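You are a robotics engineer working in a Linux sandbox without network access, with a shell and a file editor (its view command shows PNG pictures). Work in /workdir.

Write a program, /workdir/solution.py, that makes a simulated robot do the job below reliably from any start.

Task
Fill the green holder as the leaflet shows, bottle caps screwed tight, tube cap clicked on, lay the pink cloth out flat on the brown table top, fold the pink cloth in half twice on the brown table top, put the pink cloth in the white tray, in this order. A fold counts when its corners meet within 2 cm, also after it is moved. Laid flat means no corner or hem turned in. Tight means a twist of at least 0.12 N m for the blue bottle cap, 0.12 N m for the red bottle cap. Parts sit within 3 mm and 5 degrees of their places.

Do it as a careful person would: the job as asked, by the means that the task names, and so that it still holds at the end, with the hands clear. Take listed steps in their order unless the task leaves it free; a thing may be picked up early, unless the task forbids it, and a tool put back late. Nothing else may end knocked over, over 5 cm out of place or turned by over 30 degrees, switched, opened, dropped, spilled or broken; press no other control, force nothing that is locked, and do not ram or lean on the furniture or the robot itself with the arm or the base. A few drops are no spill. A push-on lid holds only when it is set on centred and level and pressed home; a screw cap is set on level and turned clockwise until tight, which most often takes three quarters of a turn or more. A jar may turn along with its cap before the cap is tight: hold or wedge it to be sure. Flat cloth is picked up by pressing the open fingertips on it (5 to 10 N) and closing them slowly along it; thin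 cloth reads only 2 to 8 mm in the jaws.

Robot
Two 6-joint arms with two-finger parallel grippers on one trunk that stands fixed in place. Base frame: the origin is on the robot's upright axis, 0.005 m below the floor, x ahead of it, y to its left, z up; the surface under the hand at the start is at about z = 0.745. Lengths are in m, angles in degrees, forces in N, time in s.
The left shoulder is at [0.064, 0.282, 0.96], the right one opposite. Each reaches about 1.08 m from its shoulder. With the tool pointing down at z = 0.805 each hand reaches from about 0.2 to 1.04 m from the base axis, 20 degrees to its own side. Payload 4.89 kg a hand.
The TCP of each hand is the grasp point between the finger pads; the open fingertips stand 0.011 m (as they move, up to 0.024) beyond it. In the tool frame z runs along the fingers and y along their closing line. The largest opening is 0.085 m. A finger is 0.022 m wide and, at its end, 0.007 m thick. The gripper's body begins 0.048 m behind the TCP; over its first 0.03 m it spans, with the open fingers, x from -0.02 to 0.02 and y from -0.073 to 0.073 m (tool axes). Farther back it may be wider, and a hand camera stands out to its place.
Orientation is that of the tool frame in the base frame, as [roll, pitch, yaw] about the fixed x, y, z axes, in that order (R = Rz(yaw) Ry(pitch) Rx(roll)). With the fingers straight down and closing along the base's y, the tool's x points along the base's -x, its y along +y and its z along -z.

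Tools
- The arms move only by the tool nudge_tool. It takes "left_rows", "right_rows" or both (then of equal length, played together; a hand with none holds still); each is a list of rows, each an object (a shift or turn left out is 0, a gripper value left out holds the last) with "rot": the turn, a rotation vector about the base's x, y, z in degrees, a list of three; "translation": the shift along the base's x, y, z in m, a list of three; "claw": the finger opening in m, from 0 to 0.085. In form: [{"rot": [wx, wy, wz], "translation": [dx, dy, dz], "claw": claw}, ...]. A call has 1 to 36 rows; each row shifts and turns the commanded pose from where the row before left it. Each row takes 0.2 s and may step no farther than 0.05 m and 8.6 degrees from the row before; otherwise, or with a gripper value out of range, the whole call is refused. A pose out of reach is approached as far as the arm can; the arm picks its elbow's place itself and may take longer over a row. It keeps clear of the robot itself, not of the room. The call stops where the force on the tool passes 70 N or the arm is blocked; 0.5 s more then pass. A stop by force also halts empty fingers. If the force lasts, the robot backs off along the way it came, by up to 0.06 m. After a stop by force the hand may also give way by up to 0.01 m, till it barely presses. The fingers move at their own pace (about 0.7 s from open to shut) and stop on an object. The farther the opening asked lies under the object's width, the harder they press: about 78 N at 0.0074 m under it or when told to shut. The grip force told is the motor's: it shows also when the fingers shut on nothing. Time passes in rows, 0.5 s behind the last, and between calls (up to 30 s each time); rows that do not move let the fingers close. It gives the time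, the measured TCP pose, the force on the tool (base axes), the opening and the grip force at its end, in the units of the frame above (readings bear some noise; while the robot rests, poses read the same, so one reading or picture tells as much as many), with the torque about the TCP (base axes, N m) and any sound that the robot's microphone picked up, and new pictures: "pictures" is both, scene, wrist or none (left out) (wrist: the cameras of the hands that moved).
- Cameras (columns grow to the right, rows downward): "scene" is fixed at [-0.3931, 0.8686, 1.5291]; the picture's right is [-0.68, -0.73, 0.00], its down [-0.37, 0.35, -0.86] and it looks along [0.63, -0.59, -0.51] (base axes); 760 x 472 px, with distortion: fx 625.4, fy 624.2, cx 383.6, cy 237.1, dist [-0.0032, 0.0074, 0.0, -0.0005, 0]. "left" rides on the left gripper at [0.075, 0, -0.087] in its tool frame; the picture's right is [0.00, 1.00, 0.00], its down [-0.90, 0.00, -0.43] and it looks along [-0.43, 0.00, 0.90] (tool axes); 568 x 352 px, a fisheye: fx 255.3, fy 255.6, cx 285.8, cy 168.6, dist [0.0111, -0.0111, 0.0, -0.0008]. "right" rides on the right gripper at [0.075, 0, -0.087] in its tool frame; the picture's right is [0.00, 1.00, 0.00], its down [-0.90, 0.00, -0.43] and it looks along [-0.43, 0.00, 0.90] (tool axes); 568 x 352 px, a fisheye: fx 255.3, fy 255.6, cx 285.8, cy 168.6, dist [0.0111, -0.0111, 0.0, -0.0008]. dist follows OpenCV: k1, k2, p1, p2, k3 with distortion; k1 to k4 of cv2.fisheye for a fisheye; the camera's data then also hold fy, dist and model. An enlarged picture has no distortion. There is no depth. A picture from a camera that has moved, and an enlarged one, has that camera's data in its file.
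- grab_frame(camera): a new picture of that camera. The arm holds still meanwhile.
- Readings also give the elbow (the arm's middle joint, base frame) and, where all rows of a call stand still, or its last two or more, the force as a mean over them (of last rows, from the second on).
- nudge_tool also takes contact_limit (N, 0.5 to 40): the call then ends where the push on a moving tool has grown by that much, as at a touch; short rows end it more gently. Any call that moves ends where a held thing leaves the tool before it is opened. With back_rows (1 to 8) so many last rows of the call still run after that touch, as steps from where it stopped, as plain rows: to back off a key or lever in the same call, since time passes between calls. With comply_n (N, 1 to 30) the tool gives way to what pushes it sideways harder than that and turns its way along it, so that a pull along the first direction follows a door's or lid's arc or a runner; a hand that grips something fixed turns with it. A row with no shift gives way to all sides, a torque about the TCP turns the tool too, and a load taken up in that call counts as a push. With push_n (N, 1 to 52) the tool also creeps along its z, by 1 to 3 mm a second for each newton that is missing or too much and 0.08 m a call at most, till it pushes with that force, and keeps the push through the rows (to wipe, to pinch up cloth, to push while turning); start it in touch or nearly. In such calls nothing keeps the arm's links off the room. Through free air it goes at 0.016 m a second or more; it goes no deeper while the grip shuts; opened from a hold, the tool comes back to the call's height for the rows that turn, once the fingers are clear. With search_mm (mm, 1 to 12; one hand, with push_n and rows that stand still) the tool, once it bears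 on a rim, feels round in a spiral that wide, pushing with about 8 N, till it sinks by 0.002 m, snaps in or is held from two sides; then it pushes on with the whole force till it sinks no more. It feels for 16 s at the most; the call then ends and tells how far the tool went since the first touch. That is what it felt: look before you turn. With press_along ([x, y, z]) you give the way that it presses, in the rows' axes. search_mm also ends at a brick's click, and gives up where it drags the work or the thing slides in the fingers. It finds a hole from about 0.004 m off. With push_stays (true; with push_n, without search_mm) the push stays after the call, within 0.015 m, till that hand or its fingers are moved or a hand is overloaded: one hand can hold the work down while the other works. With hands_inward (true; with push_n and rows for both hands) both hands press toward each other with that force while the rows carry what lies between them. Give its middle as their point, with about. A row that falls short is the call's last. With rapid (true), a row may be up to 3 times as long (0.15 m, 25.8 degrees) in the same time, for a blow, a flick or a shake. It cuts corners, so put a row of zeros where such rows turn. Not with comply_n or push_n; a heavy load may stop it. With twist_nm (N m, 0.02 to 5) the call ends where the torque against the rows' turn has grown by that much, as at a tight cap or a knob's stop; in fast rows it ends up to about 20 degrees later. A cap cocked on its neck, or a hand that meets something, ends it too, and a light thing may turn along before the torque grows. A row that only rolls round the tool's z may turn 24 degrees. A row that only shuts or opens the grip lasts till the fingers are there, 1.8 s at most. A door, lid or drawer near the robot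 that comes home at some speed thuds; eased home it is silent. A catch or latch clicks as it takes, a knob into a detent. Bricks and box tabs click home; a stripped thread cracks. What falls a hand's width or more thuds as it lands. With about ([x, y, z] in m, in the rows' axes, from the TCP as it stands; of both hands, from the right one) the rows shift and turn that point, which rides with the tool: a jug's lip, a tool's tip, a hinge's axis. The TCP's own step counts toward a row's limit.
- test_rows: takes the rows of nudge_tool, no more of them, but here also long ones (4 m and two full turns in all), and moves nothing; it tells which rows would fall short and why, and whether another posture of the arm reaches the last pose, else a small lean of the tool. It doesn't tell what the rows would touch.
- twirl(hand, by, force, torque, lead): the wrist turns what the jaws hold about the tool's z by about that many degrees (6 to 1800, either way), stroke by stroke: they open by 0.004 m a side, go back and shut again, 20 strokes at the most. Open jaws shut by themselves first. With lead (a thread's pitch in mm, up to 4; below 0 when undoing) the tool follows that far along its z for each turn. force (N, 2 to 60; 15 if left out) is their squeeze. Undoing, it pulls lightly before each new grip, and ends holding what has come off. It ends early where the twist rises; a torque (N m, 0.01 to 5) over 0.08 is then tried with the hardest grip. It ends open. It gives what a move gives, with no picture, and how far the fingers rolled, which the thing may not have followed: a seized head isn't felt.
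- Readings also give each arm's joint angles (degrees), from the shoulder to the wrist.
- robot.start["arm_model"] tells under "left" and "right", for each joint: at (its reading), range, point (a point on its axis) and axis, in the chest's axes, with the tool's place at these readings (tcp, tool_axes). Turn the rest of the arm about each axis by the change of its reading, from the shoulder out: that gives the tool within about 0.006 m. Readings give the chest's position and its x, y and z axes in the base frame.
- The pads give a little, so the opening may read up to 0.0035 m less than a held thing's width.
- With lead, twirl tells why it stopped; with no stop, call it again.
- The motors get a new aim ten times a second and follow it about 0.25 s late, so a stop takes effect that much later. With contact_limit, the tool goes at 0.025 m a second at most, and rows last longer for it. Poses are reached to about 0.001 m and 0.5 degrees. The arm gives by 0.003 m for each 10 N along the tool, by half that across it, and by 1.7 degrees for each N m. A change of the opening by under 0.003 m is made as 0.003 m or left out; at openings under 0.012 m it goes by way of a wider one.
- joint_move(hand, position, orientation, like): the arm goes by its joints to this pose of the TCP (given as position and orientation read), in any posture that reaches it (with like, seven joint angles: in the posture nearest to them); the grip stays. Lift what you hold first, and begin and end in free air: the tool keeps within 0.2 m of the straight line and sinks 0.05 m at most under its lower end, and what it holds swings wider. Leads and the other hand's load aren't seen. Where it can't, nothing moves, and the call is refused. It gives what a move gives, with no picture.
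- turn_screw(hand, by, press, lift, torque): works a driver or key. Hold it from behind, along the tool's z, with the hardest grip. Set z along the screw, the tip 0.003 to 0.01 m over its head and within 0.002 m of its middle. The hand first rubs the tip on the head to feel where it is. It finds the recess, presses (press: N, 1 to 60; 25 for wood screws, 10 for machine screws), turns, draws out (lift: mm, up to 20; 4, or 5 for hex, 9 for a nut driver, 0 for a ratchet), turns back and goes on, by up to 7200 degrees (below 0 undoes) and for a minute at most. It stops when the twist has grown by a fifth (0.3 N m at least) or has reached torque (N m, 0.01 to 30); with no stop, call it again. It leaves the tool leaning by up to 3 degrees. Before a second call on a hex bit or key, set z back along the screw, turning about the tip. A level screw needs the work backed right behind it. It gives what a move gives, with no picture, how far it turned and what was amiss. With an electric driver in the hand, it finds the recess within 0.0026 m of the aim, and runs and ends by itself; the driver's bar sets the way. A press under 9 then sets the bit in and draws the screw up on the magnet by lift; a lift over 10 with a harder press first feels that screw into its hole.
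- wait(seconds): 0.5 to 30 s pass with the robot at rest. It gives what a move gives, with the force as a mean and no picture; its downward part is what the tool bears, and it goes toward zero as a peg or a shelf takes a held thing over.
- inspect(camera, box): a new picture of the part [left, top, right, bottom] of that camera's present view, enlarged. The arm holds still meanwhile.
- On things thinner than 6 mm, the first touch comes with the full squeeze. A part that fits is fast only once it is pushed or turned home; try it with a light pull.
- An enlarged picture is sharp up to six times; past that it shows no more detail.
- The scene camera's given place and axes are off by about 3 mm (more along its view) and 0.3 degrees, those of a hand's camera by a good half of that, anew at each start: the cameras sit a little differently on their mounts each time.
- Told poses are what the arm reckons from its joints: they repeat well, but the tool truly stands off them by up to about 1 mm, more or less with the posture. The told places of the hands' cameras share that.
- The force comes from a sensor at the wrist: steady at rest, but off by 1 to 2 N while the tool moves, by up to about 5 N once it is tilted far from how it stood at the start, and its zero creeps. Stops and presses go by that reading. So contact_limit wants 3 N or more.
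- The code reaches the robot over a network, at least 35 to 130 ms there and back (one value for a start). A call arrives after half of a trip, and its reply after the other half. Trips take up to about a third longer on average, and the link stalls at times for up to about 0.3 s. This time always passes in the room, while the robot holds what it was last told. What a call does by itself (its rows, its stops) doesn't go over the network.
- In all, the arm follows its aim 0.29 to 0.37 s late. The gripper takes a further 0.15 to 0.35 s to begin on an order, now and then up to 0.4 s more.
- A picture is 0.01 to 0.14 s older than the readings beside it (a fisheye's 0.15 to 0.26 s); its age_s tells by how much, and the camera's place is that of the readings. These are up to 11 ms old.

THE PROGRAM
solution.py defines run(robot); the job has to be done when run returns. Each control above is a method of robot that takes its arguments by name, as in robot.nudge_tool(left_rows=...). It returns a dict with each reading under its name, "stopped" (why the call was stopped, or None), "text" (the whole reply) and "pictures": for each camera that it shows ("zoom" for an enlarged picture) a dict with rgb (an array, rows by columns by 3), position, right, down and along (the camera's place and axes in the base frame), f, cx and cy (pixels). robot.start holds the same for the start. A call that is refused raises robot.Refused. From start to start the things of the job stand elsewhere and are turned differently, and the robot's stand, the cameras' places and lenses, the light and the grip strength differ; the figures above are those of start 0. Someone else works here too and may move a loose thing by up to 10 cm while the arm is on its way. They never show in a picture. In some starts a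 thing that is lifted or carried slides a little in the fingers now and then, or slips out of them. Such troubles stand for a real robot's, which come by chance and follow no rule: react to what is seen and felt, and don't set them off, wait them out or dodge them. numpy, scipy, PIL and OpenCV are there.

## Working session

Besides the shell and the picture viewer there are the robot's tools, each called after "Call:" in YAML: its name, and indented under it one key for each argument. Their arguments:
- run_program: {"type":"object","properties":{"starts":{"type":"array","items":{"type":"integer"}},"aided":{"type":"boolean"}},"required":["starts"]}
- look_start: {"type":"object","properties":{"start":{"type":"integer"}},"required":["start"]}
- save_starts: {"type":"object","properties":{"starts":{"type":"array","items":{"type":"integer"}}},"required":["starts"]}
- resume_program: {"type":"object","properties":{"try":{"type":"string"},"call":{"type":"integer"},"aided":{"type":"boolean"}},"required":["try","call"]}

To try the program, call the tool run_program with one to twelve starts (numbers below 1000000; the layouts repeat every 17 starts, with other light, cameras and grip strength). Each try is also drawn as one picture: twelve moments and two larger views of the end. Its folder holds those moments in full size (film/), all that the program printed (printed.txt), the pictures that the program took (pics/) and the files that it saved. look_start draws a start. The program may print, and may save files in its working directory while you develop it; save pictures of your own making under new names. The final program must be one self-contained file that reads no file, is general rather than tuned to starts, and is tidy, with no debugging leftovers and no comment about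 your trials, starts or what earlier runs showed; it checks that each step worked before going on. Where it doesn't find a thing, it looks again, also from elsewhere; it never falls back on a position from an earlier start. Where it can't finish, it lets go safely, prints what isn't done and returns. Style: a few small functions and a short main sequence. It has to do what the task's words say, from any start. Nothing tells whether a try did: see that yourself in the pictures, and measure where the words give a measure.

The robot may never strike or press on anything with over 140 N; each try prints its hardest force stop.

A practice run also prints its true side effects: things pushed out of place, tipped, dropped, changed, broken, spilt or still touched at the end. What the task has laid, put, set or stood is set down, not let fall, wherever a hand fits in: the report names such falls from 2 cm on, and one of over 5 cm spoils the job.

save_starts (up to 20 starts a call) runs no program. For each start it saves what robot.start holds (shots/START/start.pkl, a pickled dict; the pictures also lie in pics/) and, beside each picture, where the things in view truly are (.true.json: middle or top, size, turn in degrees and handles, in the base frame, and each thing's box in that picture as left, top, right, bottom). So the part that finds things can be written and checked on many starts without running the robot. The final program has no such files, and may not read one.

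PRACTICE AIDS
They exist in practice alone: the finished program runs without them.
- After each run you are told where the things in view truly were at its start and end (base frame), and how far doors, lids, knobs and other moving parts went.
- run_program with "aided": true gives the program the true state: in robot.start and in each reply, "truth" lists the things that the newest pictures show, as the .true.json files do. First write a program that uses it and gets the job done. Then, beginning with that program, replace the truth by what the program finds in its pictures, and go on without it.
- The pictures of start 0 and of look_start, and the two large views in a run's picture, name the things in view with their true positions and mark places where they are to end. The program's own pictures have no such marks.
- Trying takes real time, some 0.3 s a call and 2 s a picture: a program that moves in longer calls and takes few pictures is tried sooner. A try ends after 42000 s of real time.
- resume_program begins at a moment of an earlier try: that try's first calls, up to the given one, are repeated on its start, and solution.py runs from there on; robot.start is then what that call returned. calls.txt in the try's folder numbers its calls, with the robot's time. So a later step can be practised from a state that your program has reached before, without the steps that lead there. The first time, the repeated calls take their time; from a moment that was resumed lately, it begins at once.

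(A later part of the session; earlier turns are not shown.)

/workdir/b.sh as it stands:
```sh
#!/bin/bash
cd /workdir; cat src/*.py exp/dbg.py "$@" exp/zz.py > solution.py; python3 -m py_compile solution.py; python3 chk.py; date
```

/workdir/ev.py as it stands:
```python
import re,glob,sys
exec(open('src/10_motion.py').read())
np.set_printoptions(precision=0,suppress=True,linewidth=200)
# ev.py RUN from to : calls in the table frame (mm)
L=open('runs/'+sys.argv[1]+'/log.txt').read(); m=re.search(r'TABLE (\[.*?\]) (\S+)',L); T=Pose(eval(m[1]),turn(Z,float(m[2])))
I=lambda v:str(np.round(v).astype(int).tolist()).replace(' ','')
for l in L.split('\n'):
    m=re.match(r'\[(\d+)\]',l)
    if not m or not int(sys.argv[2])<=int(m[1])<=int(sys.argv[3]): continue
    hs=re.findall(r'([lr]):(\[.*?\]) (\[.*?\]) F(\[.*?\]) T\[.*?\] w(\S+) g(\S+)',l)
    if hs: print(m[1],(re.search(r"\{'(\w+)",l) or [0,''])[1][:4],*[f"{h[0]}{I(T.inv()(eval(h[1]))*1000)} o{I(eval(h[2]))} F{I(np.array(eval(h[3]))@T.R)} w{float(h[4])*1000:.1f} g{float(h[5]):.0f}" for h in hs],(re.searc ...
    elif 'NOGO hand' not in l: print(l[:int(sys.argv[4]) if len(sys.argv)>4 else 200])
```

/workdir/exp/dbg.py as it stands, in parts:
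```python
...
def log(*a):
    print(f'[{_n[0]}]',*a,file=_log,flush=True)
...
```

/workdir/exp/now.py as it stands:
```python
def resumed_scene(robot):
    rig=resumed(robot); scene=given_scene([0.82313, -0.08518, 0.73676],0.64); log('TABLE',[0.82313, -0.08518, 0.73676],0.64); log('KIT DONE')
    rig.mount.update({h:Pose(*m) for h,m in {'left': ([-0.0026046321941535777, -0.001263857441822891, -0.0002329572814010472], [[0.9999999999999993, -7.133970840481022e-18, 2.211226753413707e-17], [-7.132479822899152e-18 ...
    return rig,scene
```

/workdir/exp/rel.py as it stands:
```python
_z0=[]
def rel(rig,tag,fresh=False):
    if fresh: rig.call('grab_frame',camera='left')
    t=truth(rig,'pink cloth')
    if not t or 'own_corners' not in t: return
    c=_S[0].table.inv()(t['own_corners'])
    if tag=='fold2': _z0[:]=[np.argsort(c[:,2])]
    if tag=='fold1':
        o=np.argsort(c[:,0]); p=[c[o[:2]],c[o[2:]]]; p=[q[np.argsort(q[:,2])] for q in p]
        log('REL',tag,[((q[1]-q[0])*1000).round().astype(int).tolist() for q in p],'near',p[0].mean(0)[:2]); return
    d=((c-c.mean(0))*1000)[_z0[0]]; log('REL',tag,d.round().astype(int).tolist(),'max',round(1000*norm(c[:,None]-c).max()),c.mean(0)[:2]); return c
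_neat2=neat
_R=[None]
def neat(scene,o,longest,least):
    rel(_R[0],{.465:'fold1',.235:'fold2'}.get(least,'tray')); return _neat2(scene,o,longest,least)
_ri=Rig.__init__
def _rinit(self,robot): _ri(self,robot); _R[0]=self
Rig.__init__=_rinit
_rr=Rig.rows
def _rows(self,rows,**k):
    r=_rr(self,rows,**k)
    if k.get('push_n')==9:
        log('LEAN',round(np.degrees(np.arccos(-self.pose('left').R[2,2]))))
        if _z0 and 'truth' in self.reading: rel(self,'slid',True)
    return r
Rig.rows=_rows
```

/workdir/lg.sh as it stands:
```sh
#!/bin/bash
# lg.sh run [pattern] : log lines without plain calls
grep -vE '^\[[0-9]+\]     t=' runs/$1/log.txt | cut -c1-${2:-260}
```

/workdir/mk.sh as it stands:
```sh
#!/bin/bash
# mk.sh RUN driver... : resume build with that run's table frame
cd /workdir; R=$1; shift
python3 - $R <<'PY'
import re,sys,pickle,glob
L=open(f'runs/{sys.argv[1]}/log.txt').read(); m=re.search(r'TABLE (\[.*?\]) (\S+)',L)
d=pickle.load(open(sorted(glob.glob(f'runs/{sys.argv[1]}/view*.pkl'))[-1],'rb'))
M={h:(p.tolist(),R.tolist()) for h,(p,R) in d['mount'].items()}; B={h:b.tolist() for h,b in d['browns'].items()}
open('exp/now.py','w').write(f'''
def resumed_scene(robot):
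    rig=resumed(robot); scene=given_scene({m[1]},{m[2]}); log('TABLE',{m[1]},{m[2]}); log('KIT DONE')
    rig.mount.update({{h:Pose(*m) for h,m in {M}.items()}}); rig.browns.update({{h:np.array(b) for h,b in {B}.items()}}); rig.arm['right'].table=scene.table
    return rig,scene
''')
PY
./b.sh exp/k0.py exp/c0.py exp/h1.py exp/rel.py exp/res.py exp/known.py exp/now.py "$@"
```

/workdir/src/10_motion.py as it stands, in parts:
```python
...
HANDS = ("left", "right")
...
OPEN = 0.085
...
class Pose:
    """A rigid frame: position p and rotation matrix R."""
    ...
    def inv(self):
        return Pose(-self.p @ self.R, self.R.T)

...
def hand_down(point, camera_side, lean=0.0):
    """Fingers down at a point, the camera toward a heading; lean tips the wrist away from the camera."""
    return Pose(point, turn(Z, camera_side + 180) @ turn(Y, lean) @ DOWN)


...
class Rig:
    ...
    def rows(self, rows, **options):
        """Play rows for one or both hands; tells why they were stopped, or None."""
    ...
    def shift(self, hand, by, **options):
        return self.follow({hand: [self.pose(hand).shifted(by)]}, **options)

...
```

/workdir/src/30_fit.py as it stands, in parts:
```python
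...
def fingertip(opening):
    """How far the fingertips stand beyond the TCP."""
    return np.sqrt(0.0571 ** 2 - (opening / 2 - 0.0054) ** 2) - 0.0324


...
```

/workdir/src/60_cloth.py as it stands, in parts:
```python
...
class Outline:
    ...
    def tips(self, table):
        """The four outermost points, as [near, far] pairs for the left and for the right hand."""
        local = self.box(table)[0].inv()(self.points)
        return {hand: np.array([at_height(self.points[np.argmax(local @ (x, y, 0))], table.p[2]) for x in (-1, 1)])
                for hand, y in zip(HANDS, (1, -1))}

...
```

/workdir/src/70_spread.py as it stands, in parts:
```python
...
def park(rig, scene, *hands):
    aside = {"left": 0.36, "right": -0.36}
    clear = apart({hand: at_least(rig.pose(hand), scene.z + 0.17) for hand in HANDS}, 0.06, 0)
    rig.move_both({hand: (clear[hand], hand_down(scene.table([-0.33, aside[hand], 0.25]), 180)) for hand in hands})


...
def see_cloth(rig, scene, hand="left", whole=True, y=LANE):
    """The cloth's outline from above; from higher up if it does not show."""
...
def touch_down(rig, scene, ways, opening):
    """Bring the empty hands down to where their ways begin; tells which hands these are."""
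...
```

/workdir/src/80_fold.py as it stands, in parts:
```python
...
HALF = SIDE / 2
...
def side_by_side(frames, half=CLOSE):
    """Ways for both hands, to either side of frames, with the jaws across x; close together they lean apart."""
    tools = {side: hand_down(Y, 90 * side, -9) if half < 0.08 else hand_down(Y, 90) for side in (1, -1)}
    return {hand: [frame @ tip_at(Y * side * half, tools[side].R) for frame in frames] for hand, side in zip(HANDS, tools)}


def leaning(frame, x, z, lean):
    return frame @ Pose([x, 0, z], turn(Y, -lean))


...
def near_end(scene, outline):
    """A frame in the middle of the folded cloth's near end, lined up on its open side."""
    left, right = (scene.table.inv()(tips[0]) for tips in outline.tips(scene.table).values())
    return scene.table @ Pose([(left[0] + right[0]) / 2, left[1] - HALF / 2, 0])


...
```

```bash
cd /workdir && cat stk.py; python3 stk.py 085_start24 fold2,patted,tray 500; ls runs/085_start24/film runs/085_start24/pics; cat runs/084_start24/solution.py | tail -30; ./lg.sh 084_start24 200 | grep -E "REL|LEAN"
```

```text
from dev import *
import re
# stk.py GLOB tags size: top-down rectified crops of the folded stack with true corners
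ims=[]; S=int(sys.argv[3]) if len(sys.argv)>3 else 320
for d in sorted(glob.glob('runs/'+sys.argv[1])):
    L=open(d+'/log.txt').read(); m=re.search(r'TABLE (\[.*?\]) (\S+)',L); T=Pose(eval(m[1]),turn(Z,float(m[2])))
    for l in L.split('\n'):
        m=re.search(r'OUTLINE v (\d+)',l); k=int(m[1]) if m else locals().get('k')
        m=re.search(r'CLOTH .*?(\[\[.*\]\])',l); C=T(eval(m[1])) if m else locals().get('C')
        m=re.search(r'REL (\w+) .* max (\d+)',l)
        if m and m[1] in sys.argv[2].split(','):
            v=load(f'{d}/view{k:03d}.pkl',mount=True); im=bgr(v)
            for c in C: cv2.circle(im,tuple(map(int,v.pixels(c))),2,(255,0,0),-1)
            c0=C.mean(0)-T.R@(.07,.07,0); u=v.pixels(c0); r=int(norm(v.pixels(c0+X*.105)-u))
            c=cv2.resize(cv2.getRectSubPix(im,(2*r,2*r),tuple(map(float,u))),(S,S),interpolation=cv2.INTER_CUBIC)
            cv2.putText(c,f"{d.split('start')[1]} {m[1]} {m[2]}",(2,14),0,.5,(255,255,0),1); ims.append(c)
montage(ims,min(len(ims),1600//S),'m.png')
runs/085_start24/film:
00_793s.png
01_793s.png
02_837s.png
03_837s.png
04_837s.png
05_837s.png
06_882s.png
07_882s.png
08_882s.png
09_882s.png
10_898s.png
11_898s.png

runs/085_start24/pics:
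358_zoom.json
358_zoom.png
368_zoom.json
368_zoom.png
370_zoom.json
370_zoom.png
377_zoom.json
377_zoom.png
383_left.json
383_left.png
405_zoom.json
405_zoom.png
407_zoom.json
407_zoom.png
409_zoom.json
409_zoom.png
def closecam(rig,p,tag='',r=36):
    if not _cam: _cam.update(rig.call('grab_frame',camera='scene')['pictures']['scene'])
    c=_cam; d=p-c['position']; u=c['f']*np.array([d@c['right'],d@c['down']])/(d@c['along'])+[c['cx'],c['cy']]
    u=np.clip(u,r+1,[758-r,470-r])
    z=rig.call('inspect',camera='scene',box=[int(v) for v in (*(u-[r,r*.75]),*(u+[r,r*.75]))])['pictures']['zoom']; cv2.imwrite(f'c{len(_views):03d}.jpg',z['rgb'][...,::-1]); _views.append(0)
    return corners(rig,tag)
_cam={}
def corners(rig,tag=''):
    for cam in ('left','right','scene'):
        if truth(rig,'pink cloth') and 'own_corners' in truth(rig,'pink cloth') and rig.reading.get('pictures'): break
        rig.call('grab_frame',camera=cam)
    return _S[0].table.inv()(cloth_truth(rig,_S[0].table,tag)['own_corners'])

def resumed_scene(robot):
    rig=resumed(robot); scene=given_scene([0.82313, -0.08518, 0.73676],0.64); log('TABLE',[0.82313, -0.08518, 0.73676],0.64); log('KIT DONE')
    rig.mount.update({h:Pose(*m) for h,m in {'left': ([-0.0026046321941535777, -0.001263857441822891, -0.0002329572814010472], [[0.9999999999999993, -7.133970840481022e-18, 2.211226753413707e-17], [-7.132479822899152e-18, 0.9999999999999992, 2.1745524607495293e-18], [2.2122178597820678e-17, 4.6127599020013774e-17, 0.999999999999999]]), 'right': ([0.0, 0.0, 0.0], [[1.0, 0.0, 0.0], [0.0, 1.0, 0.0], [0.0, 0.0, 1.0]])}.items()}); rig.browns.update({h:np.array(b) for h,b in {'left': [0.16283369064331055, -0.3108391761779785, 4.393099784851074], 'right': [0.19679737091064453, -0.3499417304992676, 4.304335117340088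]}.items()}); rig.arm['right'].table=scene.table
    return rig,scene
def run(robot):
    rig,scene=resumed_scene(robot); o=see_cloth(rig,scene); rel(rig,'fold2'); end=near_end(scene,o); lean=45; w=.065
    pin=lambda: leaning(end, BITE, 0.004, lean) @ Pose([-w / 2, 0, fingertip(w) - fingertip(0)])
    touch_down(rig,scene,side_by_side([pin()]),w)
    c=rel(rig,'touch',True)
    for push in (8,5,13):
        rig.rows({hand: [{}]*2 + [{"translation": (-end.R[:,0]*.004).tolist()}] * 2 for hand in HANDS}, push_n=push, press_along=[0, 0, -1])
        d=rel(rig,f'push{push}',True); log('MOVED',((d-c)*1000).round().astype(int).tolist()); c=d
_run=run
def run(robot):
    try: _run(robot)
    except Exception:
        import traceback; log('CRASH',traceback.format_exc())
[2] REL fold2 [[1, 3, -5], [6, 1, -3], [1, -3, 3], [-9, -1, 5]] max 17 [-0.1883  0.0963]
[5] REL touch [[1, 3, -5], [6, 1, -4], [1, -4, 2], [-8, -1, 6]] max 17 [-0.1876  0.0958]
[7] REL push8 [[1, 4, -5], [6, 2, -4], [2, -3, 3], [-8, -2, 6]] max 17 [-0.1948  0.0966]
[9] REL push5 [[1, 4, -5], [6, 2, -4], [2, -3, 3], [-8, -2, 6]] max 17 [-0.2028  0.0957]
[11] REL push13 [[1, 4, -5], [6, 2, -4], [2, -3, 3], [-8, -2, 6]] max 17 [-0.2098  0.0958]
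```

View /workdir/m.png

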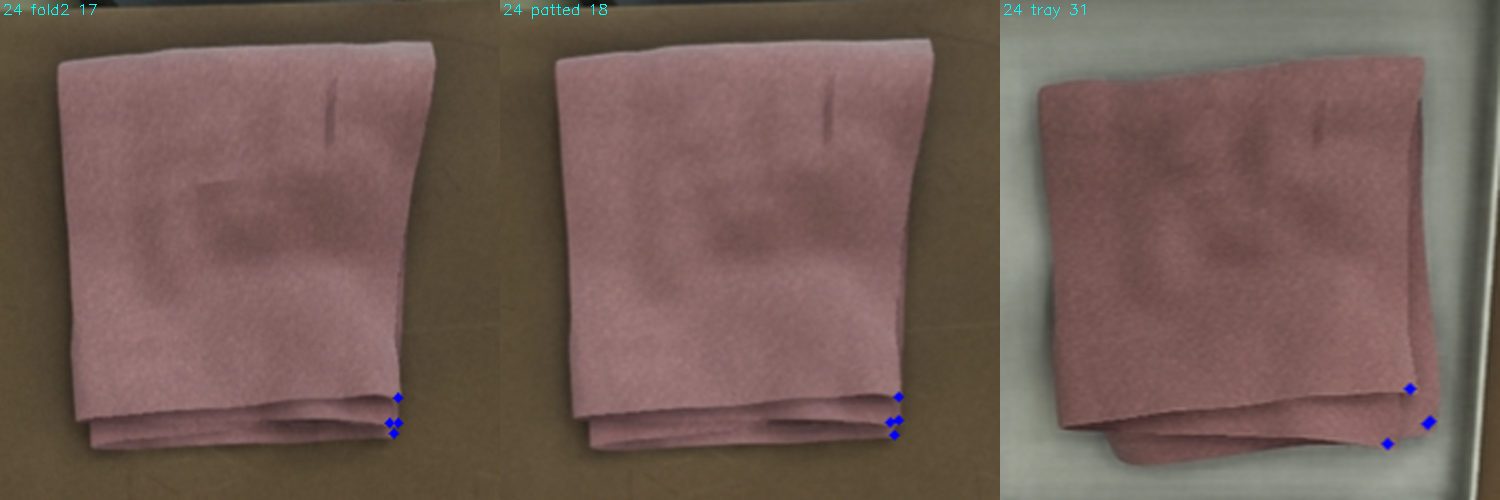

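```bash
cd /workdir
cat exp/dbg.py exp/c0.py exp/h1.py exp/res.py exp/known.py | head -150; grep -n "def fingertip" -A12 src/*.py; grep -n "TRAY" src/40_scene.py
```

```text
# ---------------------------------------------------------------- dev helpers
import pickle, time, sys
np.set_printoptions(precision=4,suppress=True,linewidth=200)
_log=open('log.txt','w'); _t0=time.time(); _n=[0]
def log(*a):
    print(f'[{_n[0]}]',*a,file=_log,flush=True)
_call=Rig.call
def _logged(self,control,**kw):
    r=_call(self,control,**kw); _n[0]+=1
    extra=[l for l in r['text'].split('\n') if not l.startswith(('left_','right_','chest','time','left joints','right joints','truth')) and 'has an f, cx' not in l]
    if control not in('inspect','grab_frame'):
        hs=[h for h in HANDS if h+'_rows' in kw or kw.get('hand')==h] or HANDS
        o={k:v for k,v in kw.items() if not k.endswith('_rows')}
        log('   ',f"t={r['time']} w={time.time()-_t0:.0f}",control[:5],o or '',*[f"{h[0]}:{r[h+'_position']} {r[h+'_orientation']} F{r[h+'_wrist_force']} T{r[h+'_wrist_torque']} w{r[h+'_gripper_width']} g{r[h+'_grip_force']}" for h in hs],[e[:150] for e in extra] or '')
    return r
Rig.call=_logged
def truth(rig,name):
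    for t in rig.reading.get('truth',[]):
        if t['name']==name: return t
def cloth_truth(rig,T=None,tag=''):
    t=truth(rig,'pink cloth')
    if t: log('CLOTH',tag,(np.round(T.inv()(t['own_corners']),3).tolist() if T else t['own_corners']),t['lies_open'],t['top_z'])
    return t
def true_table(rig):
    for cam in ('right','left','scene',None):
        t=truth(rig,'white tray')
        if t: break
        rig.call('grab_frame',camera=cam)
    R=turn(Z,t['yaw']+90)
    return Pose(np.r_[t['centre'][:2],t['foot_top_z'][0]]+R@[0.15,0.33,0],R)
MOUNT0=Pose([0.075,0,-0.087],np.c_[[0,1,0],unit([-0.9026,0,-0.4305]),unit([-0.4305,0,0.9026])])
def looking(cam_pos,along,right):
    a=unit(along); r=np.array(right,float); r=unit(r-a*(r@a))
    return Pose(cam_pos,np.c_[r,np.cross(a,r),a])@MOUNT0.inv()
def zoom(rig,h,box=(150,40,420,250),name=None):
    z=rig.call('inspect',camera=h,box=list(box))['pictures']['zoom']
    if name: cv2.imwrite(name+'.png',z['rgb'][...,::-1])
    return z
_views=[]
_vinit=View.__init__
def _vsave(self,rig,hand,pic):
    browns=dict(rig.browns)
    _vinit(self,rig,hand,pic)
    d=dict(hand=hand,pic={k:(np.array(v) if k=='rgb' else v) for k,v in pic.items()},reading={k:v for k,v in rig.reading.items() if k not in('pictures','arm_model')},call=_n[0]+0,browns=browns,mount={h:(m.p,m.R) for h,m in rig.mount.items()})
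    self.id=len(_views); _views.append(0)
    d['pic']['rgb']=cv2.imencode('.png',d['pic']['rgb'])[1]
    pickle.dump(d,open(f'view{self.id:03d}.pkl','wb'))
View.__init__=_vsave

_cm=Rig.can_move
def _cm2(self,stops):
    tr_=self.robot.test_rows; seen=[]
    class P:
        Refused=self.robot.Refused
        def test_rows(_,**k):
            r=tr_(**k); _n[0]+=1; seen.append(r['text']); return r
    real,self.robot=self.robot,P()
    try: ok=_cm(self,stops)
    finally: self.robot=real
    if not ok: log('NOGO',seen[0][:200].replace('\n',' ') if seen else 'hand gap')
    return ok
Rig.can_move=_cm2
Rig.force=lambda self,hand: np.array(self.reading[hand + "_wrist_force"])

_S=[None]
def fake_scene(rig):
    T=true_table(rig); sc=Scene(T@TABLE_FROM_HOLDER.inv()); _S[0]=sc
    pickle.dump((T.p,T.R),open('T.pkl','wb')); log('TABLE',repr(T.p),heading(T.R[:,0])); return sc
def given_scene(p,yaw):
    _S[0]=Scene(Pose(p,turn(Z,yaw))@TABLE_FROM_HOLDER.inv()); return _S[0]
_ci=cloth_in
def cloth_in(v,z):
    o=_ci(v,z); T=_S[0].table
    im=np.ascontiguousarray(v.rgb[...,::-1]).astype(np.uint8)
    if o:
      for c in o.corners:
        u=v.pixels(c.p).round().astype(int); cv2.circle(im,tuple(map(int,u)),5,(0,0,255),1); cv2.putText(im,f'{c.flaw:.1f}',(int(u[0])+5,int(u[1])),0,0.6,(0,255,255),2)
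      log('OUTLINE v',v.id,'area',round(o.open,3),'edges',[round(float(norm(a.p-b.p)),3) for a,b in o.whole_edges()],[(T.inv()(c.p)[:2].round(3).tolist(),round(c.angle),round(float(c.blunt)*1000,1),[len(r) for r in c.runs]) for c in o.corners[:5]])
    cv2.imwrite(f'c{v.id:03d}.jpg',im)
    return o
_sc=see_cloth
def see_cloth(rig,scene,*a,**k):
    _S[0]=scene; o=_sc(rig,scene,*a,**k); cloth_truth(rig,scene.table); return o
def _wrapf(name):
    f=globals()[name]
    def g(*a,**k):
        log('>>',name); return f(*a,**k)
    globals()[name]=g
for _nm in ('lay_by_edge','shake_out','lay_out'): _wrapf(_nm)
_pinch=pinch
def pinch(rig,scene,ways,*a,**k):
    try: _pinch(rig,scene,ways,*a,**k)
    finally: log('PINCH',[(h,rig.width(h),rig.reading[h+'_grip_force'],round(float(norm(rig.force(h))),1),round(rig.arm[h].roll(p[0])),round(np.degrees(np.arccos(min(1,-p[0].R[2,2]))))) for h,p in (ways or {}).items()])
_draw=draw
SNAP=[False]
def draw(rig,ways,part=slice(None),**k):
    if SNAP[0]: k['pictures']='scene'
    try: return _draw(rig,ways,part,**k)
    finally:
        if 'contact_limit' in k: log('TAUT',round(float(norm(rig.pose('left')(Z*.0245)-rig.pose('right')(Z*.0245))),3),round(float(norm(rig.force('left'))),1))
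        if max(norm(rig.force(h)) for h in ways)>8: log('FORCE',[rig.force(h) for h in ways])
def _after(name,fn):
    f=globals()[name]
    def g(*a,**k):
        log('>>',name)
        try: return f(*a,**k)
        finally: fn(*a)
    globals()[name]=g
_fs=find_scene
def find_scene(rig):
    s=_fs(rig); log('TABLE',s.table.p.round(5).tolist(),round(heading(s.table.R[:,0]),2),'mount',rig.mount['left'].p.round(5).tolist()); _S[0]=s; return s
def _kitend(rig,scene):
    rig.call('grab_frame',camera='scene')
    for th in scene.things.values(): tr(rig,th,'end')
    log('KIT DONE',rig.reading['time'])
_after('fill_holder',_kitend)
_after('spread_cloth',lambda rig,s: log('FLAT',rig.reading['time']))
_after('stretch',lambda *a:0)
_neat=neat
def neat(scene,o,longest,least):
    log('STEP',{.465:'first_fold',.235:'second_fold',.22:'prescoop'}.get(least,'tray'),0,o.box(scene.table)[1],round(o.open,3)); return _neat(scene,o,longest,least)
_after('take_at_edge',lambda rig,*a: log('SCOOPW',f"{rig.width('left')},{rig.width('right')}"))
_after('slide_tray',lambda rig,s,to: log('TRAY',s.table.inv()(s.tray.p),s.table.inv()(to.p),truth(rig,'white tray') and s.table.inv()(truth(rig,'white tray')['centre'])))
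for _nm in ('uncover','drag_free','seek','plan_aside'): _wrapf(_nm)
_sa=seek_askew
def seek_askew(rig,scene,thing,spot):
    r=_sa(rig,scene,thing,spot); log('ASKEW',thing.name,'v',len(_views)-2,spot,ps(r[0]),round(r[1],2)); tr(rig,thing); return r

def resumed(robot):
    st=robot.start
    if 'arm_model' not in st or 'left' not in st.get('pictures',{}):
        st.update(robot.wait(seconds=0.5))
        st['arm_model']={'left': {'at': [2.68, 12.69, 0.0, 93.26, 105.97, 90.01, 2.64], 'range': [[-170.0, 170.0], [-95.0, 112.0], [0.0, 0.0], [2.0, 164.0], [-66.0, 273.0], [-170.0, 170.0], [-175.0, 175.0]], 'point': [[0.06, 0.42, 0.0], [0.0536, 0.2821, 0.0], [0.0536, 0.2821, 0.0], [0.153, 0.4086, 0.4146], [0.5295, 0.3911, 0.3069], [0.5235, 0.2642, 0.3069], [0.6235, 0.2595, 0.2069]], 'axis': [[0.0, 0.0, -1.0], [0.0467, 0.9989, 0.0], [0.0, 0.0, 0.0], [0.0467, 0.9989, 0.0], [-0.0467, -0.9989, 0.0], [0.9989, -0.0467, 0.0004], [-0.0004, -0.0002, 1.0]], 'slides': [False, False, False, False, False, False, False], 'tcp': [0.6235, 0.2596, 0.0649], 'tool_axes': [[-1.0, 0.0005, -0.0004], [0.0005, 1.0, 0.0002], [0.0004, 0.0002, -1.0]]}, 'right': {'at': [11.77, 4.04, 0.0, 101.62, 105.59, 90.02, 11.87], 'range': [[-170.0, 170.0], [-95.0, 112.0], [0.0, 0.0], [2.0, 164.0], [-66.0, 273.0], [-170.0, 170.0], [-175.0, 175.0]], 'point': [[0.06, -0.42, 0.0], [0.0318, -0.2849, 0.0], [0.0318, -0.2849, 0.0], [0.0879, -0.407, 0.4239], [0.4574, -0.33, 0.3182], [0.4315, -0.2057, 0.3182], [0.5293, -0.1853, 0.2181]], 'axis': [[0.0, 0.0, 1.0], [-0.204, 0.979, 0.0], [0.0, 0.0, 0.0], [-0.204, 0.979, 0.0], [0.204, -0.979, 0.0], [-0.979, -0.204, 0.0011], [-0.001, -0.0005, -1.0]], 'slides': [False, False, False, False, False, False, False], 'tcp': [0.5291, -0.1854, 0.076], 'tool_axes': [[-1.0, 0.0018, 0.001], [0.0018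, 1.0, -0.0005], [-0.001, -0.0005, -1.0]]}}
        lens=dict(f=255.3,cx=285.8,cy=168.6,rgb=np.zeros((352,568,3),np.uint8))
        st['pictures']={'left':lens,'right':lens}
    return Rig(robot)
KNOWN={'9': ([0.80515, -0.13137, 0.73986], -5.24, [6e-05, 0.00073, -0.00464]), '16': ([0.91478, -0.01808, 0.74866], 2.35, [-0.00133, -0.00025, 0.0006]), '7': ([0.82303, -0.08517, 0.73566], 0.8, [0.0021, 0.00158, -0.00277]), '11': ([0.77418, -0.08988, 0.72986], -2.29, [0.00084, 0.00116, 0.00109]), '13': ([0.81284, -0.1005, 0.74886], -0.16, [-0.0021, 0.00057, -0.00078]), '0': ([0.76276, -0.07362, 0.74516], 4.91, [-0.0004, 0.00057, -0.00113]), '10': ([0.77226, -0.08081, 0.73586], -2.86, [-0.00102, 0.00239, -0.00303]), '6': ([0.80557, -0.05801, 0.74136], -6.07, [3e-05, -0.002, -0.00157]), '15': ([0.80267, -0.01862, 0.74246], -3.57, [0.00022, 0.00138, -0.00116]), '14': ([0.85762, 0.02251, 0.74506], 5.82, [0.00074, 0.00029, 0.0007])}
def resumed_scene(robot):
    rig=resumed(robot); T=true_table(rig)
    k=min(KNOWN,key=lambda k:norm(T.p-KNOWN[k][0])); p,yaw,m=KNOWN[k]; log('RESUMED',k)
    scene=given_scene(p,yaw); rig.mount['left']=Pose(m); rig.arm['right'].table=scene.table
    return rig,scene
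def closecam(rig,p,tag='',r=36):
    if not _cam: _cam.update(rig.call('grab_frame',camera='scene')['pictures']['scene'])
    c=_cam; d=p-c['position']; u=c['f']*np.array([d@c['right'],d@c['down']])/(d@c['along'])+[c['cx'],c['cy']]
    u=np.clip(u,r+1,[758-r,470-r])
    z=rig.call('inspect',camera='scene',box=[int(v) for v in (*(u-[r,r*.75]),*(u+[r,r*.75]))])['pictures']['zoom']; cv2.imwrite(f'c{len(_views):03d}.jpg',z['rgb'][...,::-1]); _views.append(0)
    return corners(rig,tag)
_cam={}
src/30_fit.py:82:def fingertip(opening):
src/30_fit.py-83-    """How far the fingertips stand beyond the TCP."""
src/30_fit.py-84-    return np.sqrt(0.0571 ** 2 - (opening / 2 - 0.0054) ** 2) - 0.0324
src/30_fit.py-85-
src/30_fit.py-86-
src/30_fit.py-87-def both_fingers(sections, opening, outward):
src/30_fit.py-88-    return [solid(sections, (0, side * (opening / 2 + outward), fingertip(opening))) for side in (1, -1)]
src/30_fit.py-89-
src/30_fit.py-90-
src/30_fit.py-91-@functools.cache
src/30_fit.py-92-def pads(opening):
src/30_fit.py-93-    return both_fingers([(z, half, 3.2, 0) for z, half in ((-37, 11), (-4, 11), (-1.2, 9.8), (0, 7))], opening, 0.0032)
src/30_fit.py-94-
143:TRAY, TRAY_RIM, TRAY_Y = 0.22, 0.02, -0.33
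177:        self.z, self.tray = self.table.p[2], self.table @ Pose([-0.15, TRAY_Y, 0])
244:        gaps.append(np.maximum(abs(np.maximum(x, y) - TRAY / 2) - 0.004, z - TRAY_RIM).min())
```

```bash
cd /workdir && cat > exp/j1.py <<'E'
def run(robot):
    rig,scene=resumed_scene(robot); rig.strength=43; o=see_cloth(rig,scene); c=rel(rig,'fold2'); end=near_end(scene,o)
    def note(tag):
        nonlocal c
        d=rel(rig,tag,True); log('MOVED',((d-c)*1000).round().astype(int).tolist()); c=d
    p=end@hand_down([-0.016,0,0.002+fingertip(OPEN)],0)
    p=end@hand_down([-0.016,0,0.002+fingertip(OPEN)],180)
    touch_down(rig,scene,{'left':[p]},OPEN); note('down')
    for i in range(3):
        rig.shift('left',end.R[:,0]*0.012,step=0.005); note('pushed')
    o=see_cloth(rig,scene); c=rel(rig,'shoved')
    l,r=(scene.table.inv()(t[1]) for t in o.tips(scene.table).values())
    far=scene.table@Pose([l[0]-0.03,l[1]-HALF/2,0.006])
    touch_down(rig,scene,side_by_side([leaning(far,0,0,20)]),0); note('pinned')
    for push in (9,4):
        rig.rows({hand: [{}]*3 + [{"translation": (end.R[:,0]*.004).tolist()}] * 6 for hand in HANDS}, push_n=push, press_along=[0, 0, -1]); note(f'drag{push}')
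    park(rig,scene,*HANDS); o=see_cloth(rig,scene); rel(rig,'dragged')
E
./mk.sh 083_start24 exp/j1.py
```

```text
UNUSED {'pat'}
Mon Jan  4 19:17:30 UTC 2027
```

Call:
resume_program:
  try: "runs/083_start24"
  call: 312
  aided: true

```text
start 24: the program ran to its end; ended at 831 s after 25 calls; force stops 0; side effects: none; picture: runs/086_start24/film.png
truly, at the start (base frame, m): cleaner dropper bottle middle [0.802, 0.005, 0.777], turned 20.0 degrees; anti-static dropper bottle middle [0.735, 0.086, 0.777], turned -100.0 degrees; yellow dusting brush middle [0.544, 0.223, 0.744], turned 90.0 degrees; purple swab tube middle [0.691, 0.259, 0.773], turned 140.0 degrees; orange dust blower middle [0.704, 0.453, 0.783], turned 63.0 degrees; teal polishing block middle [0.553, 0.08, 0.763], turned 152.0 degrees; blue bottle cap middle [0.569, 0.339, 0.748], turned 88.0 degrees; red bottle cap middle [0.616, 0.304, 0.748], turned 95.0 degrees; white tube cap middle [0.708, 0.137, 0.745], turned 24.0 degrees; pink cloth middle [0.729, -0.089, 0.755], its own corners [[0.739, -0.032, 0.738], [0.792, -0.121, 0.742], [0.794, -0.203, 0.738], [0.667, -0.07, 0.738]], 30% lying open; brown table top top [0.824, -0.085, 0.737], turned -89.0 degrees; tray top [0.678, -0.416, 0.741], turned -89.0 degrees; white tray middle [0.678, -0.416, 0.747], turned -89.0 degrees
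truly, at the end (base frame, m): cleaner dropper bottle middle [0.759, 0.327, 0.781], turned 89.0 degrees; anti-static dropper bottle middle [0.76, 0.281, 0.781], turned -90.0 degrees; yellow dusting brush middle [0.76, 0.247, 0.799], turned 61.0 degrees; purple swab tube middle [0.761, 0.217, 0.777], turned 67.0 degrees; orange dust blower middle [0.761, 0.175, 0.787], turned -11.0 degrees; teal polishing block middle [0.762, 0.128, 0.767], turned 91.0 degrees; blue bottle cap middle [0.759, 0.327, 0.815], turned 160.0 degrees; red bottle cap middle [0.76, 0.281, 0.815], turned -5.0 degrees; white tube cap middle [0.761, 0.217, 0.811], turned 98.0 degrees; pink cloth middle [0.63, -0.06, 0.745], its own corners [[0.697, 0.018, 0.742], [0.682, 0.015, 0.75], [0.692, 0.014, 0.747], [0.691, 0.02, 0.741]], 26% lying open; brown table top top [0.824, -0.085, 0.737], turned -89.0 degrees; tray top [0.678, -0.416, 0.741], turned -89.0 degrees; white tray middle [0.678, -0.416, 0.747], turned -89.0 degrees; wiping kit leaflet middle [1.048, 0.05, 0.87], turned -92.0 degrees
```

```bash
cd /workdir; python3 ev.py 086_start24 1 25 200 | grep -v OUTLINE
```

```text
1  l[-110,-11,285] o[-178,-6,180] F[-1,0,0] w84.8 g0 
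[2] CLOTH  [[-0.182, 0.097, 0.006], [-0.197, 0.095, 0.014], [-0.187, 0.093, 0.012], [-0.187, 0.099, 0.004]] 0.26 0.77
[2] REL fold2 [[1, 3, -5], [6, 1, -3], [1, -3, 3], [-9, -1, 5]] max 17 [-0.1883  0.0963]
3  l[-346,23,43] o[180,0,-179] F[-1,-1,1] w84.8 g0 
4 cont l[-347,22,14] o[180,0,-179] F[-1,0,1] w84.8 g0 
[5] REL down [[1, 3, -5], [6, 1, -3], [1, -3, 3], [-9, -1, 5]] max 17 [-0.1883  0.0963]
[5] MOVED [[0, 0, 0], [0, 0, 0], [0, 0, 0], [0, 0, 0]]
6  l[-334,23,14] o[180,0,-179] F[-1,0,0] w84.8 g0 
[7] REL pushed [[1, 3, -5], [6, 1, -3], [1, -3, 3], [-9, -1, 5]] max 17 [-0.1883  0.0963]
[7] MOVED [[0, 0, 0], [0, 0, 0], [0, 0, 0], [0, 0, 0]]
8  l[-322,22,14] o[180,0,-179] F[-2,0,0] w84.8 g0 
[9] REL pushed [[1, 3, -5], [7, 1, -4], [2, -3, 3], [-9, -2, 6]] max 19 [-0.1848  0.099 ]
[9] MOVED [[4, 3, -1], [3, 2, 0], [4, 3, -1], [3, 3, 0]]
10  l[-311,22,13] o[180,0,-179] F[-1,-1,0] w84.8 g1 
[11] REL pushed [[1, 3, -5], [6, 1, -4], [1, -3, 3], [-9, -2, 6]] max 18 [-0.1772  0.1039]
[11] MOVED [[7, 5, 0], [8, 5, 0], [7, 5, 0], [8, 5, 0]]
12  l[-110,-10,286] o[-178,-6,180] F[-1,0,0] w84.8 g0 
[13] CLOTH  [[-0.171, 0.105, 0.005], [-0.186, 0.102, 0.014], [-0.175, 0.101, 0.011], [-0.176, 0.107, 0.004]] 0.26 0.771
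[13] REL shoved [[1, 3, -5], [6, 1, -4], [2, -3, 3], [-9, -2, 6]] max 18 [-0.177   0.1039]
14  l[-208,89,58] o[160,8,88] F[0,0,2] w0.0 g31 r[-209,-29,59] o[-160,9,-86] F[1,0,2] w0.0 g35 
15 cont l[-209,89,30] o[160,8,88] F[0,0,2] w0.0 g30 r[-208,-28,30] o[-160,9,-86] F[1,1,2] w0.0 g34 
[16] REL pinned [[1, 3, -1], [6, 1, -1], [2, -3, 1], [-9, -2, 1]] max 15 [-0.177   0.1039]
[16] MOVED [[0, 0, -1], [0, 0, -8], [0, 0, -5], [0, 0, 0]]
17 push l[-186,88,29] o[160,9,88] F[-4,1,10] w0.0 g30 r[-186,-28,28] o[-160,9,-86] F[-2,0,8] w0.0 g35 
[17] LEAN 22
[18] REL slid [[1, 4, -1], [7, 1, -1], [1, -3, 1], [-9, -2, 0]] max 15 [-0.1555  0.1029]
[19] REL drag9 [[0, 4, -1], [6, 1, -1], [1, -3, 1], [-8, -2, 0]] max 14 [-0.1552  0.1029]
[19] MOVED [[22, -1, 0], [23, -1, -1], [21, -1, 0], [21, 0, 0]]
20 push l[-162,88,30] o[160,9,88] F[-3,0,4] w0.0 g31 r[-161,-29,28] o[-160,9,-86] F[-1,0,5] w0.0 g35 
[21] REL drag4 [[1, 3, -1], [6, 1, -1], [2, -3, 0], [-8, -2, 1]] max 14 [-0.1307  0.1034]
[21] MOVED [[24, 1, 0], [24, 1, 1], [25, 1, -1], [25, 0, 0]]
22  l[-329,360,249] o[180,0,180] F[0,-1,0] w0.0 g30 r[-331,-359,250] o[-180,0,180] F[1,0,0] w0.0 g34 
23  l[-111,-10,286] o[-178,-6,-180] F[-1,0,0] w84.8 g0 
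[24] CLOTH  [[-0.125, 0.105, 0.005], [-0.14, 0.102, 0.013], [-0.13, 0.101, 0.01], [-0.131, 0.107, 0.004]] 0.26 0.771
[24] REL dragged [[1, 3, -4], [7, 1, -3], [1, -3, 2], [-9, -2, 5]] max 17 [-0.1315  0.1034]
```

```bash
cd /workdir
cp src/80_fold.py exp/80_spine.py; cat exp/i3.py; cat ed.py; grep -n "see_cloth(" src/*.py; python3 cs.py '083*' | head -40; grep -E "FLAT" runs/083*/log.txt
```

```text
def run(robot):
    rig,scene=resumed_scene(robot); 
    o=second_fold(rig, scene, first_fold(rig, scene, spread_cloth(rig,scene)))
    put_away(rig, scene, o)
def sub(p,*pairs):
    s=open(p).read()
    for a,b in zip(pairs[::2],pairs[1::2]):
        assert s.count(a)==1,(p,a,s.count(a)); s=s.replace(a,b)
    open(p,'w').write(s)
def refn(p,name,new):
    """replace top-level def name by new text"""
    import re
    s=open(p).read(); m=re.search(r'^(@.*\n)?def '+name+r'\(.*?(?=\n\n\n|\Z)',s,re.S|re.M) if False else re.search(r'^def '+name+r'\(.*?(?=\n\n\n|\n?\Z)',s,re.S|re.M)
    assert m,name
    s=s[:m.start()]+new.strip('\n')+s[m.end():] if new else s[:m.start()]+s[m.end():].lstrip('\n')
    open(p,'w').write(s)
src/70_spread.py:41:def see_cloth(rig, scene, hand="left", whole=True, y=LANE):
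src/70_spread.py:214:    return max(see_cloth(rig, scene, whole=False).corners, key=lambda corner: norm(corner.p - held_point(rig, scene)[0]))
src/70_spread.py:224:        corners = sorted(see_cloth(rig, scene).corners, key=lambda corner: -corner.p @ scene.table.R[:, 1])
src/70_spread.py:238:    corner = min(see_cloth(rig, scene, whole=False).corners, key=lambda corner: misplaced(corner) + 0.01 * corner.flaw)
src/70_spread.py:267:        outline = see_cloth(rig, scene)
src/80_fold.py:72:    return neat(scene, see_cloth(rig, scene), (0.309, 0.157), 0.465)
src/80_fold.py:141:    return neat(scene, see_cloth(rig, scene), (0.161, 0.165), 0.235)
src/80_fold.py:182:    outline = neat(scene, see_cloth(rig, scene, "right", y=TRAY_Y), (0.165, 0.17), 0.225)
083_start102 [0.7621 KIT@184 0.31e0 SHAKE 0.23e0 0.27e0 0.24e0 SHAKE 0.32e0 !t at the cloth 0.41e0 SHAKE 0.33e0 0.39e0 0.40e0 SHAKE 0.36e0 0.42e0 0.89e2 EDGE 0.89e2 STR 0.94e4 STR 0.95e4 FLAT@372(skew 9) 0.48e2 
     @385 fold1 [[8,0,7],[0,3,8]] near [-0.3551  0.0963] box[0.2992 0.1527] 0.48 w0.0849,0.0164 !e table's edge 0.48e2 EDGE 0.91e3 EDGE 0.84e3 EDGE FLAT@452(skew 49) CRASH
083_start19 [0.8320 KIT@175 0.34e0 SHAKE 0.32e0 0.47e2 0.87e4 STR 0.96e4 FLAT@231(skew -7) 0.49e2 
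     @244 fold1 [[0,1,2],[-3,0,6]] near [-0.3579  0.0968] box[0.301 0.1534] 0.491 L46 w0.004,0.0024 0.06e0 0.25e0 
     @258 fold2 [[4,-1,-3],[-2,1,0],[1,1,1],[-3,-1,3]] max 9 [-0.192   0.1064] box[0.1551 0.1536] 0.254 L46 slid26 w0.002,0.0036 0.25e0 
     @291 tray [[2,21,0],[-9,-30,0],[21,-21,0],[-13,30,0]] max 62 [-0.079 -0.283] box[0.1713 0.1562] 0.247 !th do not meet 0.12e0 0.27e0 SHAKE 0.22e0 0.62e0 0.59e2 EDGE 0.59e0 SHAKE 0.33e0 0.57e2 0.88e3 EDGE 0.91e2 STR 0.96e4 FLAT@421(skew -8) 0.49e2 
     @434 fold1 [[3,-5,18],[-7,-1,6]] near [-0.3553  0.0939] box[0.3023 0.1529] 0.49 L46 slid295 w0.0024,0.0024 0.06e0 0.26e0 
     @449 fold2 [[9,-2,-3],[-6,4,-2],[3,-3,-1],[-7,2,7]] max 19 [-0.1942  0.1006] box[0.1572 0.1554] 0.258 L46 slid24 w0.0036,0.0032 CRASH
083_start21 [0.856, KIT@166 0.33e0 SHAKE 0.46e0 0.50e1 0.77e2 EDGE 0.92e4 EDGE !as slipped out 0.36e0 SHAKE 0.34e0 0.74e2 0.73e3 EDGE !as slipped out 0.31e0 SHAKE 0.34e0 0.23e1 0.55e1 EDGE 0.86e4 STR 0.95e4 STR 0.96e4 STR 0.99e4 FLAT@403(skew -4) 0.50e2 
     @416 fold1 [[-2,0,1],[-1,-2,1]] near [-0.3601  0.0973] box[0.3042 0.1539] 0.498 L46 w0.0026,0.0035 0.05e0 0.25e0 
     @431 fold2 [[-3,4,-6],[4,2,-5],[-4,-2,5],[3,-4,6]] max 15 [-0.1923  0.0966] box[0.1564 0.1549] 0.254 L46 slid15 w0.0038,0.0045 CRASH
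083_start22 [0.8275 KIT@173 0.29e0 SHAKE 0.42e0 0.41e1 0.78e3 EDGE 0.79e3 EDGE 0.83e3 EDGE 0.91e4 STR 0.97e4 FLAT@273(skew -4) 0.48e2 
     @286 fold1 [[-1,4,5],[-1,3,7]] near [-0.3594  0.0934] box[0.3052 0.1495] 0.484 L46 w0.0023,0.0029 0.05e0 0.25e0 
     @300 fold2 [[4,-1,-9],[2,2,-3],[-1,1,4],[-6,-2,8]] max 20 [-0.1911  0.0957] box[0.1539 0.1526] 0.252 L46 slid28 w0.0021,0.0047 !e measured one 0.25e0 SHAKE 0.14e0 0.23e0 0.11e0 0.20e0 0.27e0 0.29e0 0.30e0 0.45e0 0.65e1 EDGE FLAT@461(skew 71) CRASH
083_start23 [0.8040 KIT@166 0.30e0 SHAKE 0.35e0 0.75e2 0.47e0 SHAKE 0.20e0 0.23e0 0.41e0 0.57e1 0.71e1 EDGE 0.92e4 STR 0.96e4 STR 0.97e4 FLAT@315(skew 3) 0.49e2 
     @327 fold1 [[-3,4,3],[1,-4,0]] near [-0.3598  0.095 ] box[0.3009 0.1528] 0.493 L46 w0.0024,0.0024 0.06e0 0.26e0 
     @342 fold2 [[2,3,-3],[3,-2,-2],[1,2,1],[-6,-3,4]] max 12 [-0.1948  0.1061] box[0.1561 0.1578] 0.26 L41 slid12 w0.004,0.0028 0.25e0 
     @377 tray [[7,0,-2],[-5,-1,-3],[8,-1,1],[-9,2,4]] max 17 [-0.0719 -0.2601] box[0.158 0.1521] 0.246
083_start24 [0.8231 KIT@170 0.31e0 SHAKE 0.40e0 0.43e1 !as slipped out 0.34e0 SHAKE 0.36e0 0.48e1 0.79e3 EDGE 0.88e4 STR 0.97e4 FLAT@286(skew 3) 0.50e2 
     @299 fold1 [[-6,2,10],[4,-1,1]] near [-0.3601  0.0952] box[0.3052 0.1526] 0.498 L46 w0.0024,0.0024 0.06e0 0.26e0 
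     @314 fold2 [[1,3,-5],[6,1,-3],[1,-3,3],[-9,-1,5]] max 17 [-0.1883  0.0963] box[0.1564 0.1584] 0.261 L46 slid31 w0.002,0.002 0.25e0 
     @347 tray [[-4,-17,-8],[-17,21,-4],[18,-7,9],[4,3,4]] max 46 [-0.0837 -0.2574] box[0.1507 0.1692] 0.249
083_start28 [0.7747 KIT@166 0.32e0 SHAKE 0.35e0 !t at the cloth 0.38e0 SHAKE 0.36e0 0.43e0 0.81e0 SHAKE 0.50e0 0.64e1 0.85e2 EDGE 0.90e2 EDGE 0.91e4 EDGE 0.91e4 STR 0.95e4 EDGE 0.91e2 STR 0.96e4 EDGE 0.92e2 STR 0.95e2 EDGE 0.93e4 STR 0.96e4 FLAT@396(skew -0) 0.48e2 
     @409 fold1 [[2,7,2],[-5,4,5]] near [-0.3546  0.0877] box[0.3063 0.1507] 0.481 L41 w0.0019,0.0026 0.05e0 0.27e0 
     @424 fold2 [[8,4,-4],[2,7,-1],[-5,-2,2],[-5,-8,2]] max 19 [-0.1933  0.095 ] box[0.1568 0.1645] 0.266 CRASH
083_start29 [0.8845 KIT@166 0.39e0 SHAKE 0.39e0 0.52e2 !as slipped out 0.30e0 SHAKE 0.37e0 0.44e1 0.88e4 EDGE 0.95e2 STR 0.95e4 STR 0.96e4 STR 0.98e4 FLAT@298(skew -1) 0.50e2 
     @311 fold1 [[-3,3,15],[-2,0,2]] near [-0.3596  0.0958] box[0.3029 0.154 ] 0.501 L46 w0.002,0.0025 0.05e0 0.25e0 
     @325 fold2 [[3,1,-6],[0,3,-5],[2,0,-1],[-5,-4,11]] max 19 [-0.1888  0.0974] box[0.1517 0.1553] 0.252 L46 slid20 w0.0031,0.0031 0.25e0 
     @358 tray [[0,4,-5],[5,0,-4],[4,-1,-1],[-8,-3,10]] max 19 [-0.0698 -0.2582] box[0.1559 0.1534] 0.254
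runs/083_start102/log.txt:[372] FLAT 935.1
runs/083_start102/log.txt:[452] FLAT 1150.2
runs/083_start19/log.txt:[231] FLAT 605.2
runs/083_start19/log.txt:[421] FLAT 1047.6
runs/083_start21/log.txt:[403] FLAT 1019.8
runs/083_start22/log.txt:[273] FLAT 697.4
runs/083_start22/log.txt:[461] FLAT 1150.4
runs/083_start23/log.txt:[315] FLAT 830.9
runs/083_start24/log.txt:[286] FLAT 734.2
runs/083_start28/log.txt:[396] FLAT 1056.5
runs/083_start29/log.txt:[298] FLAT 820.5
```

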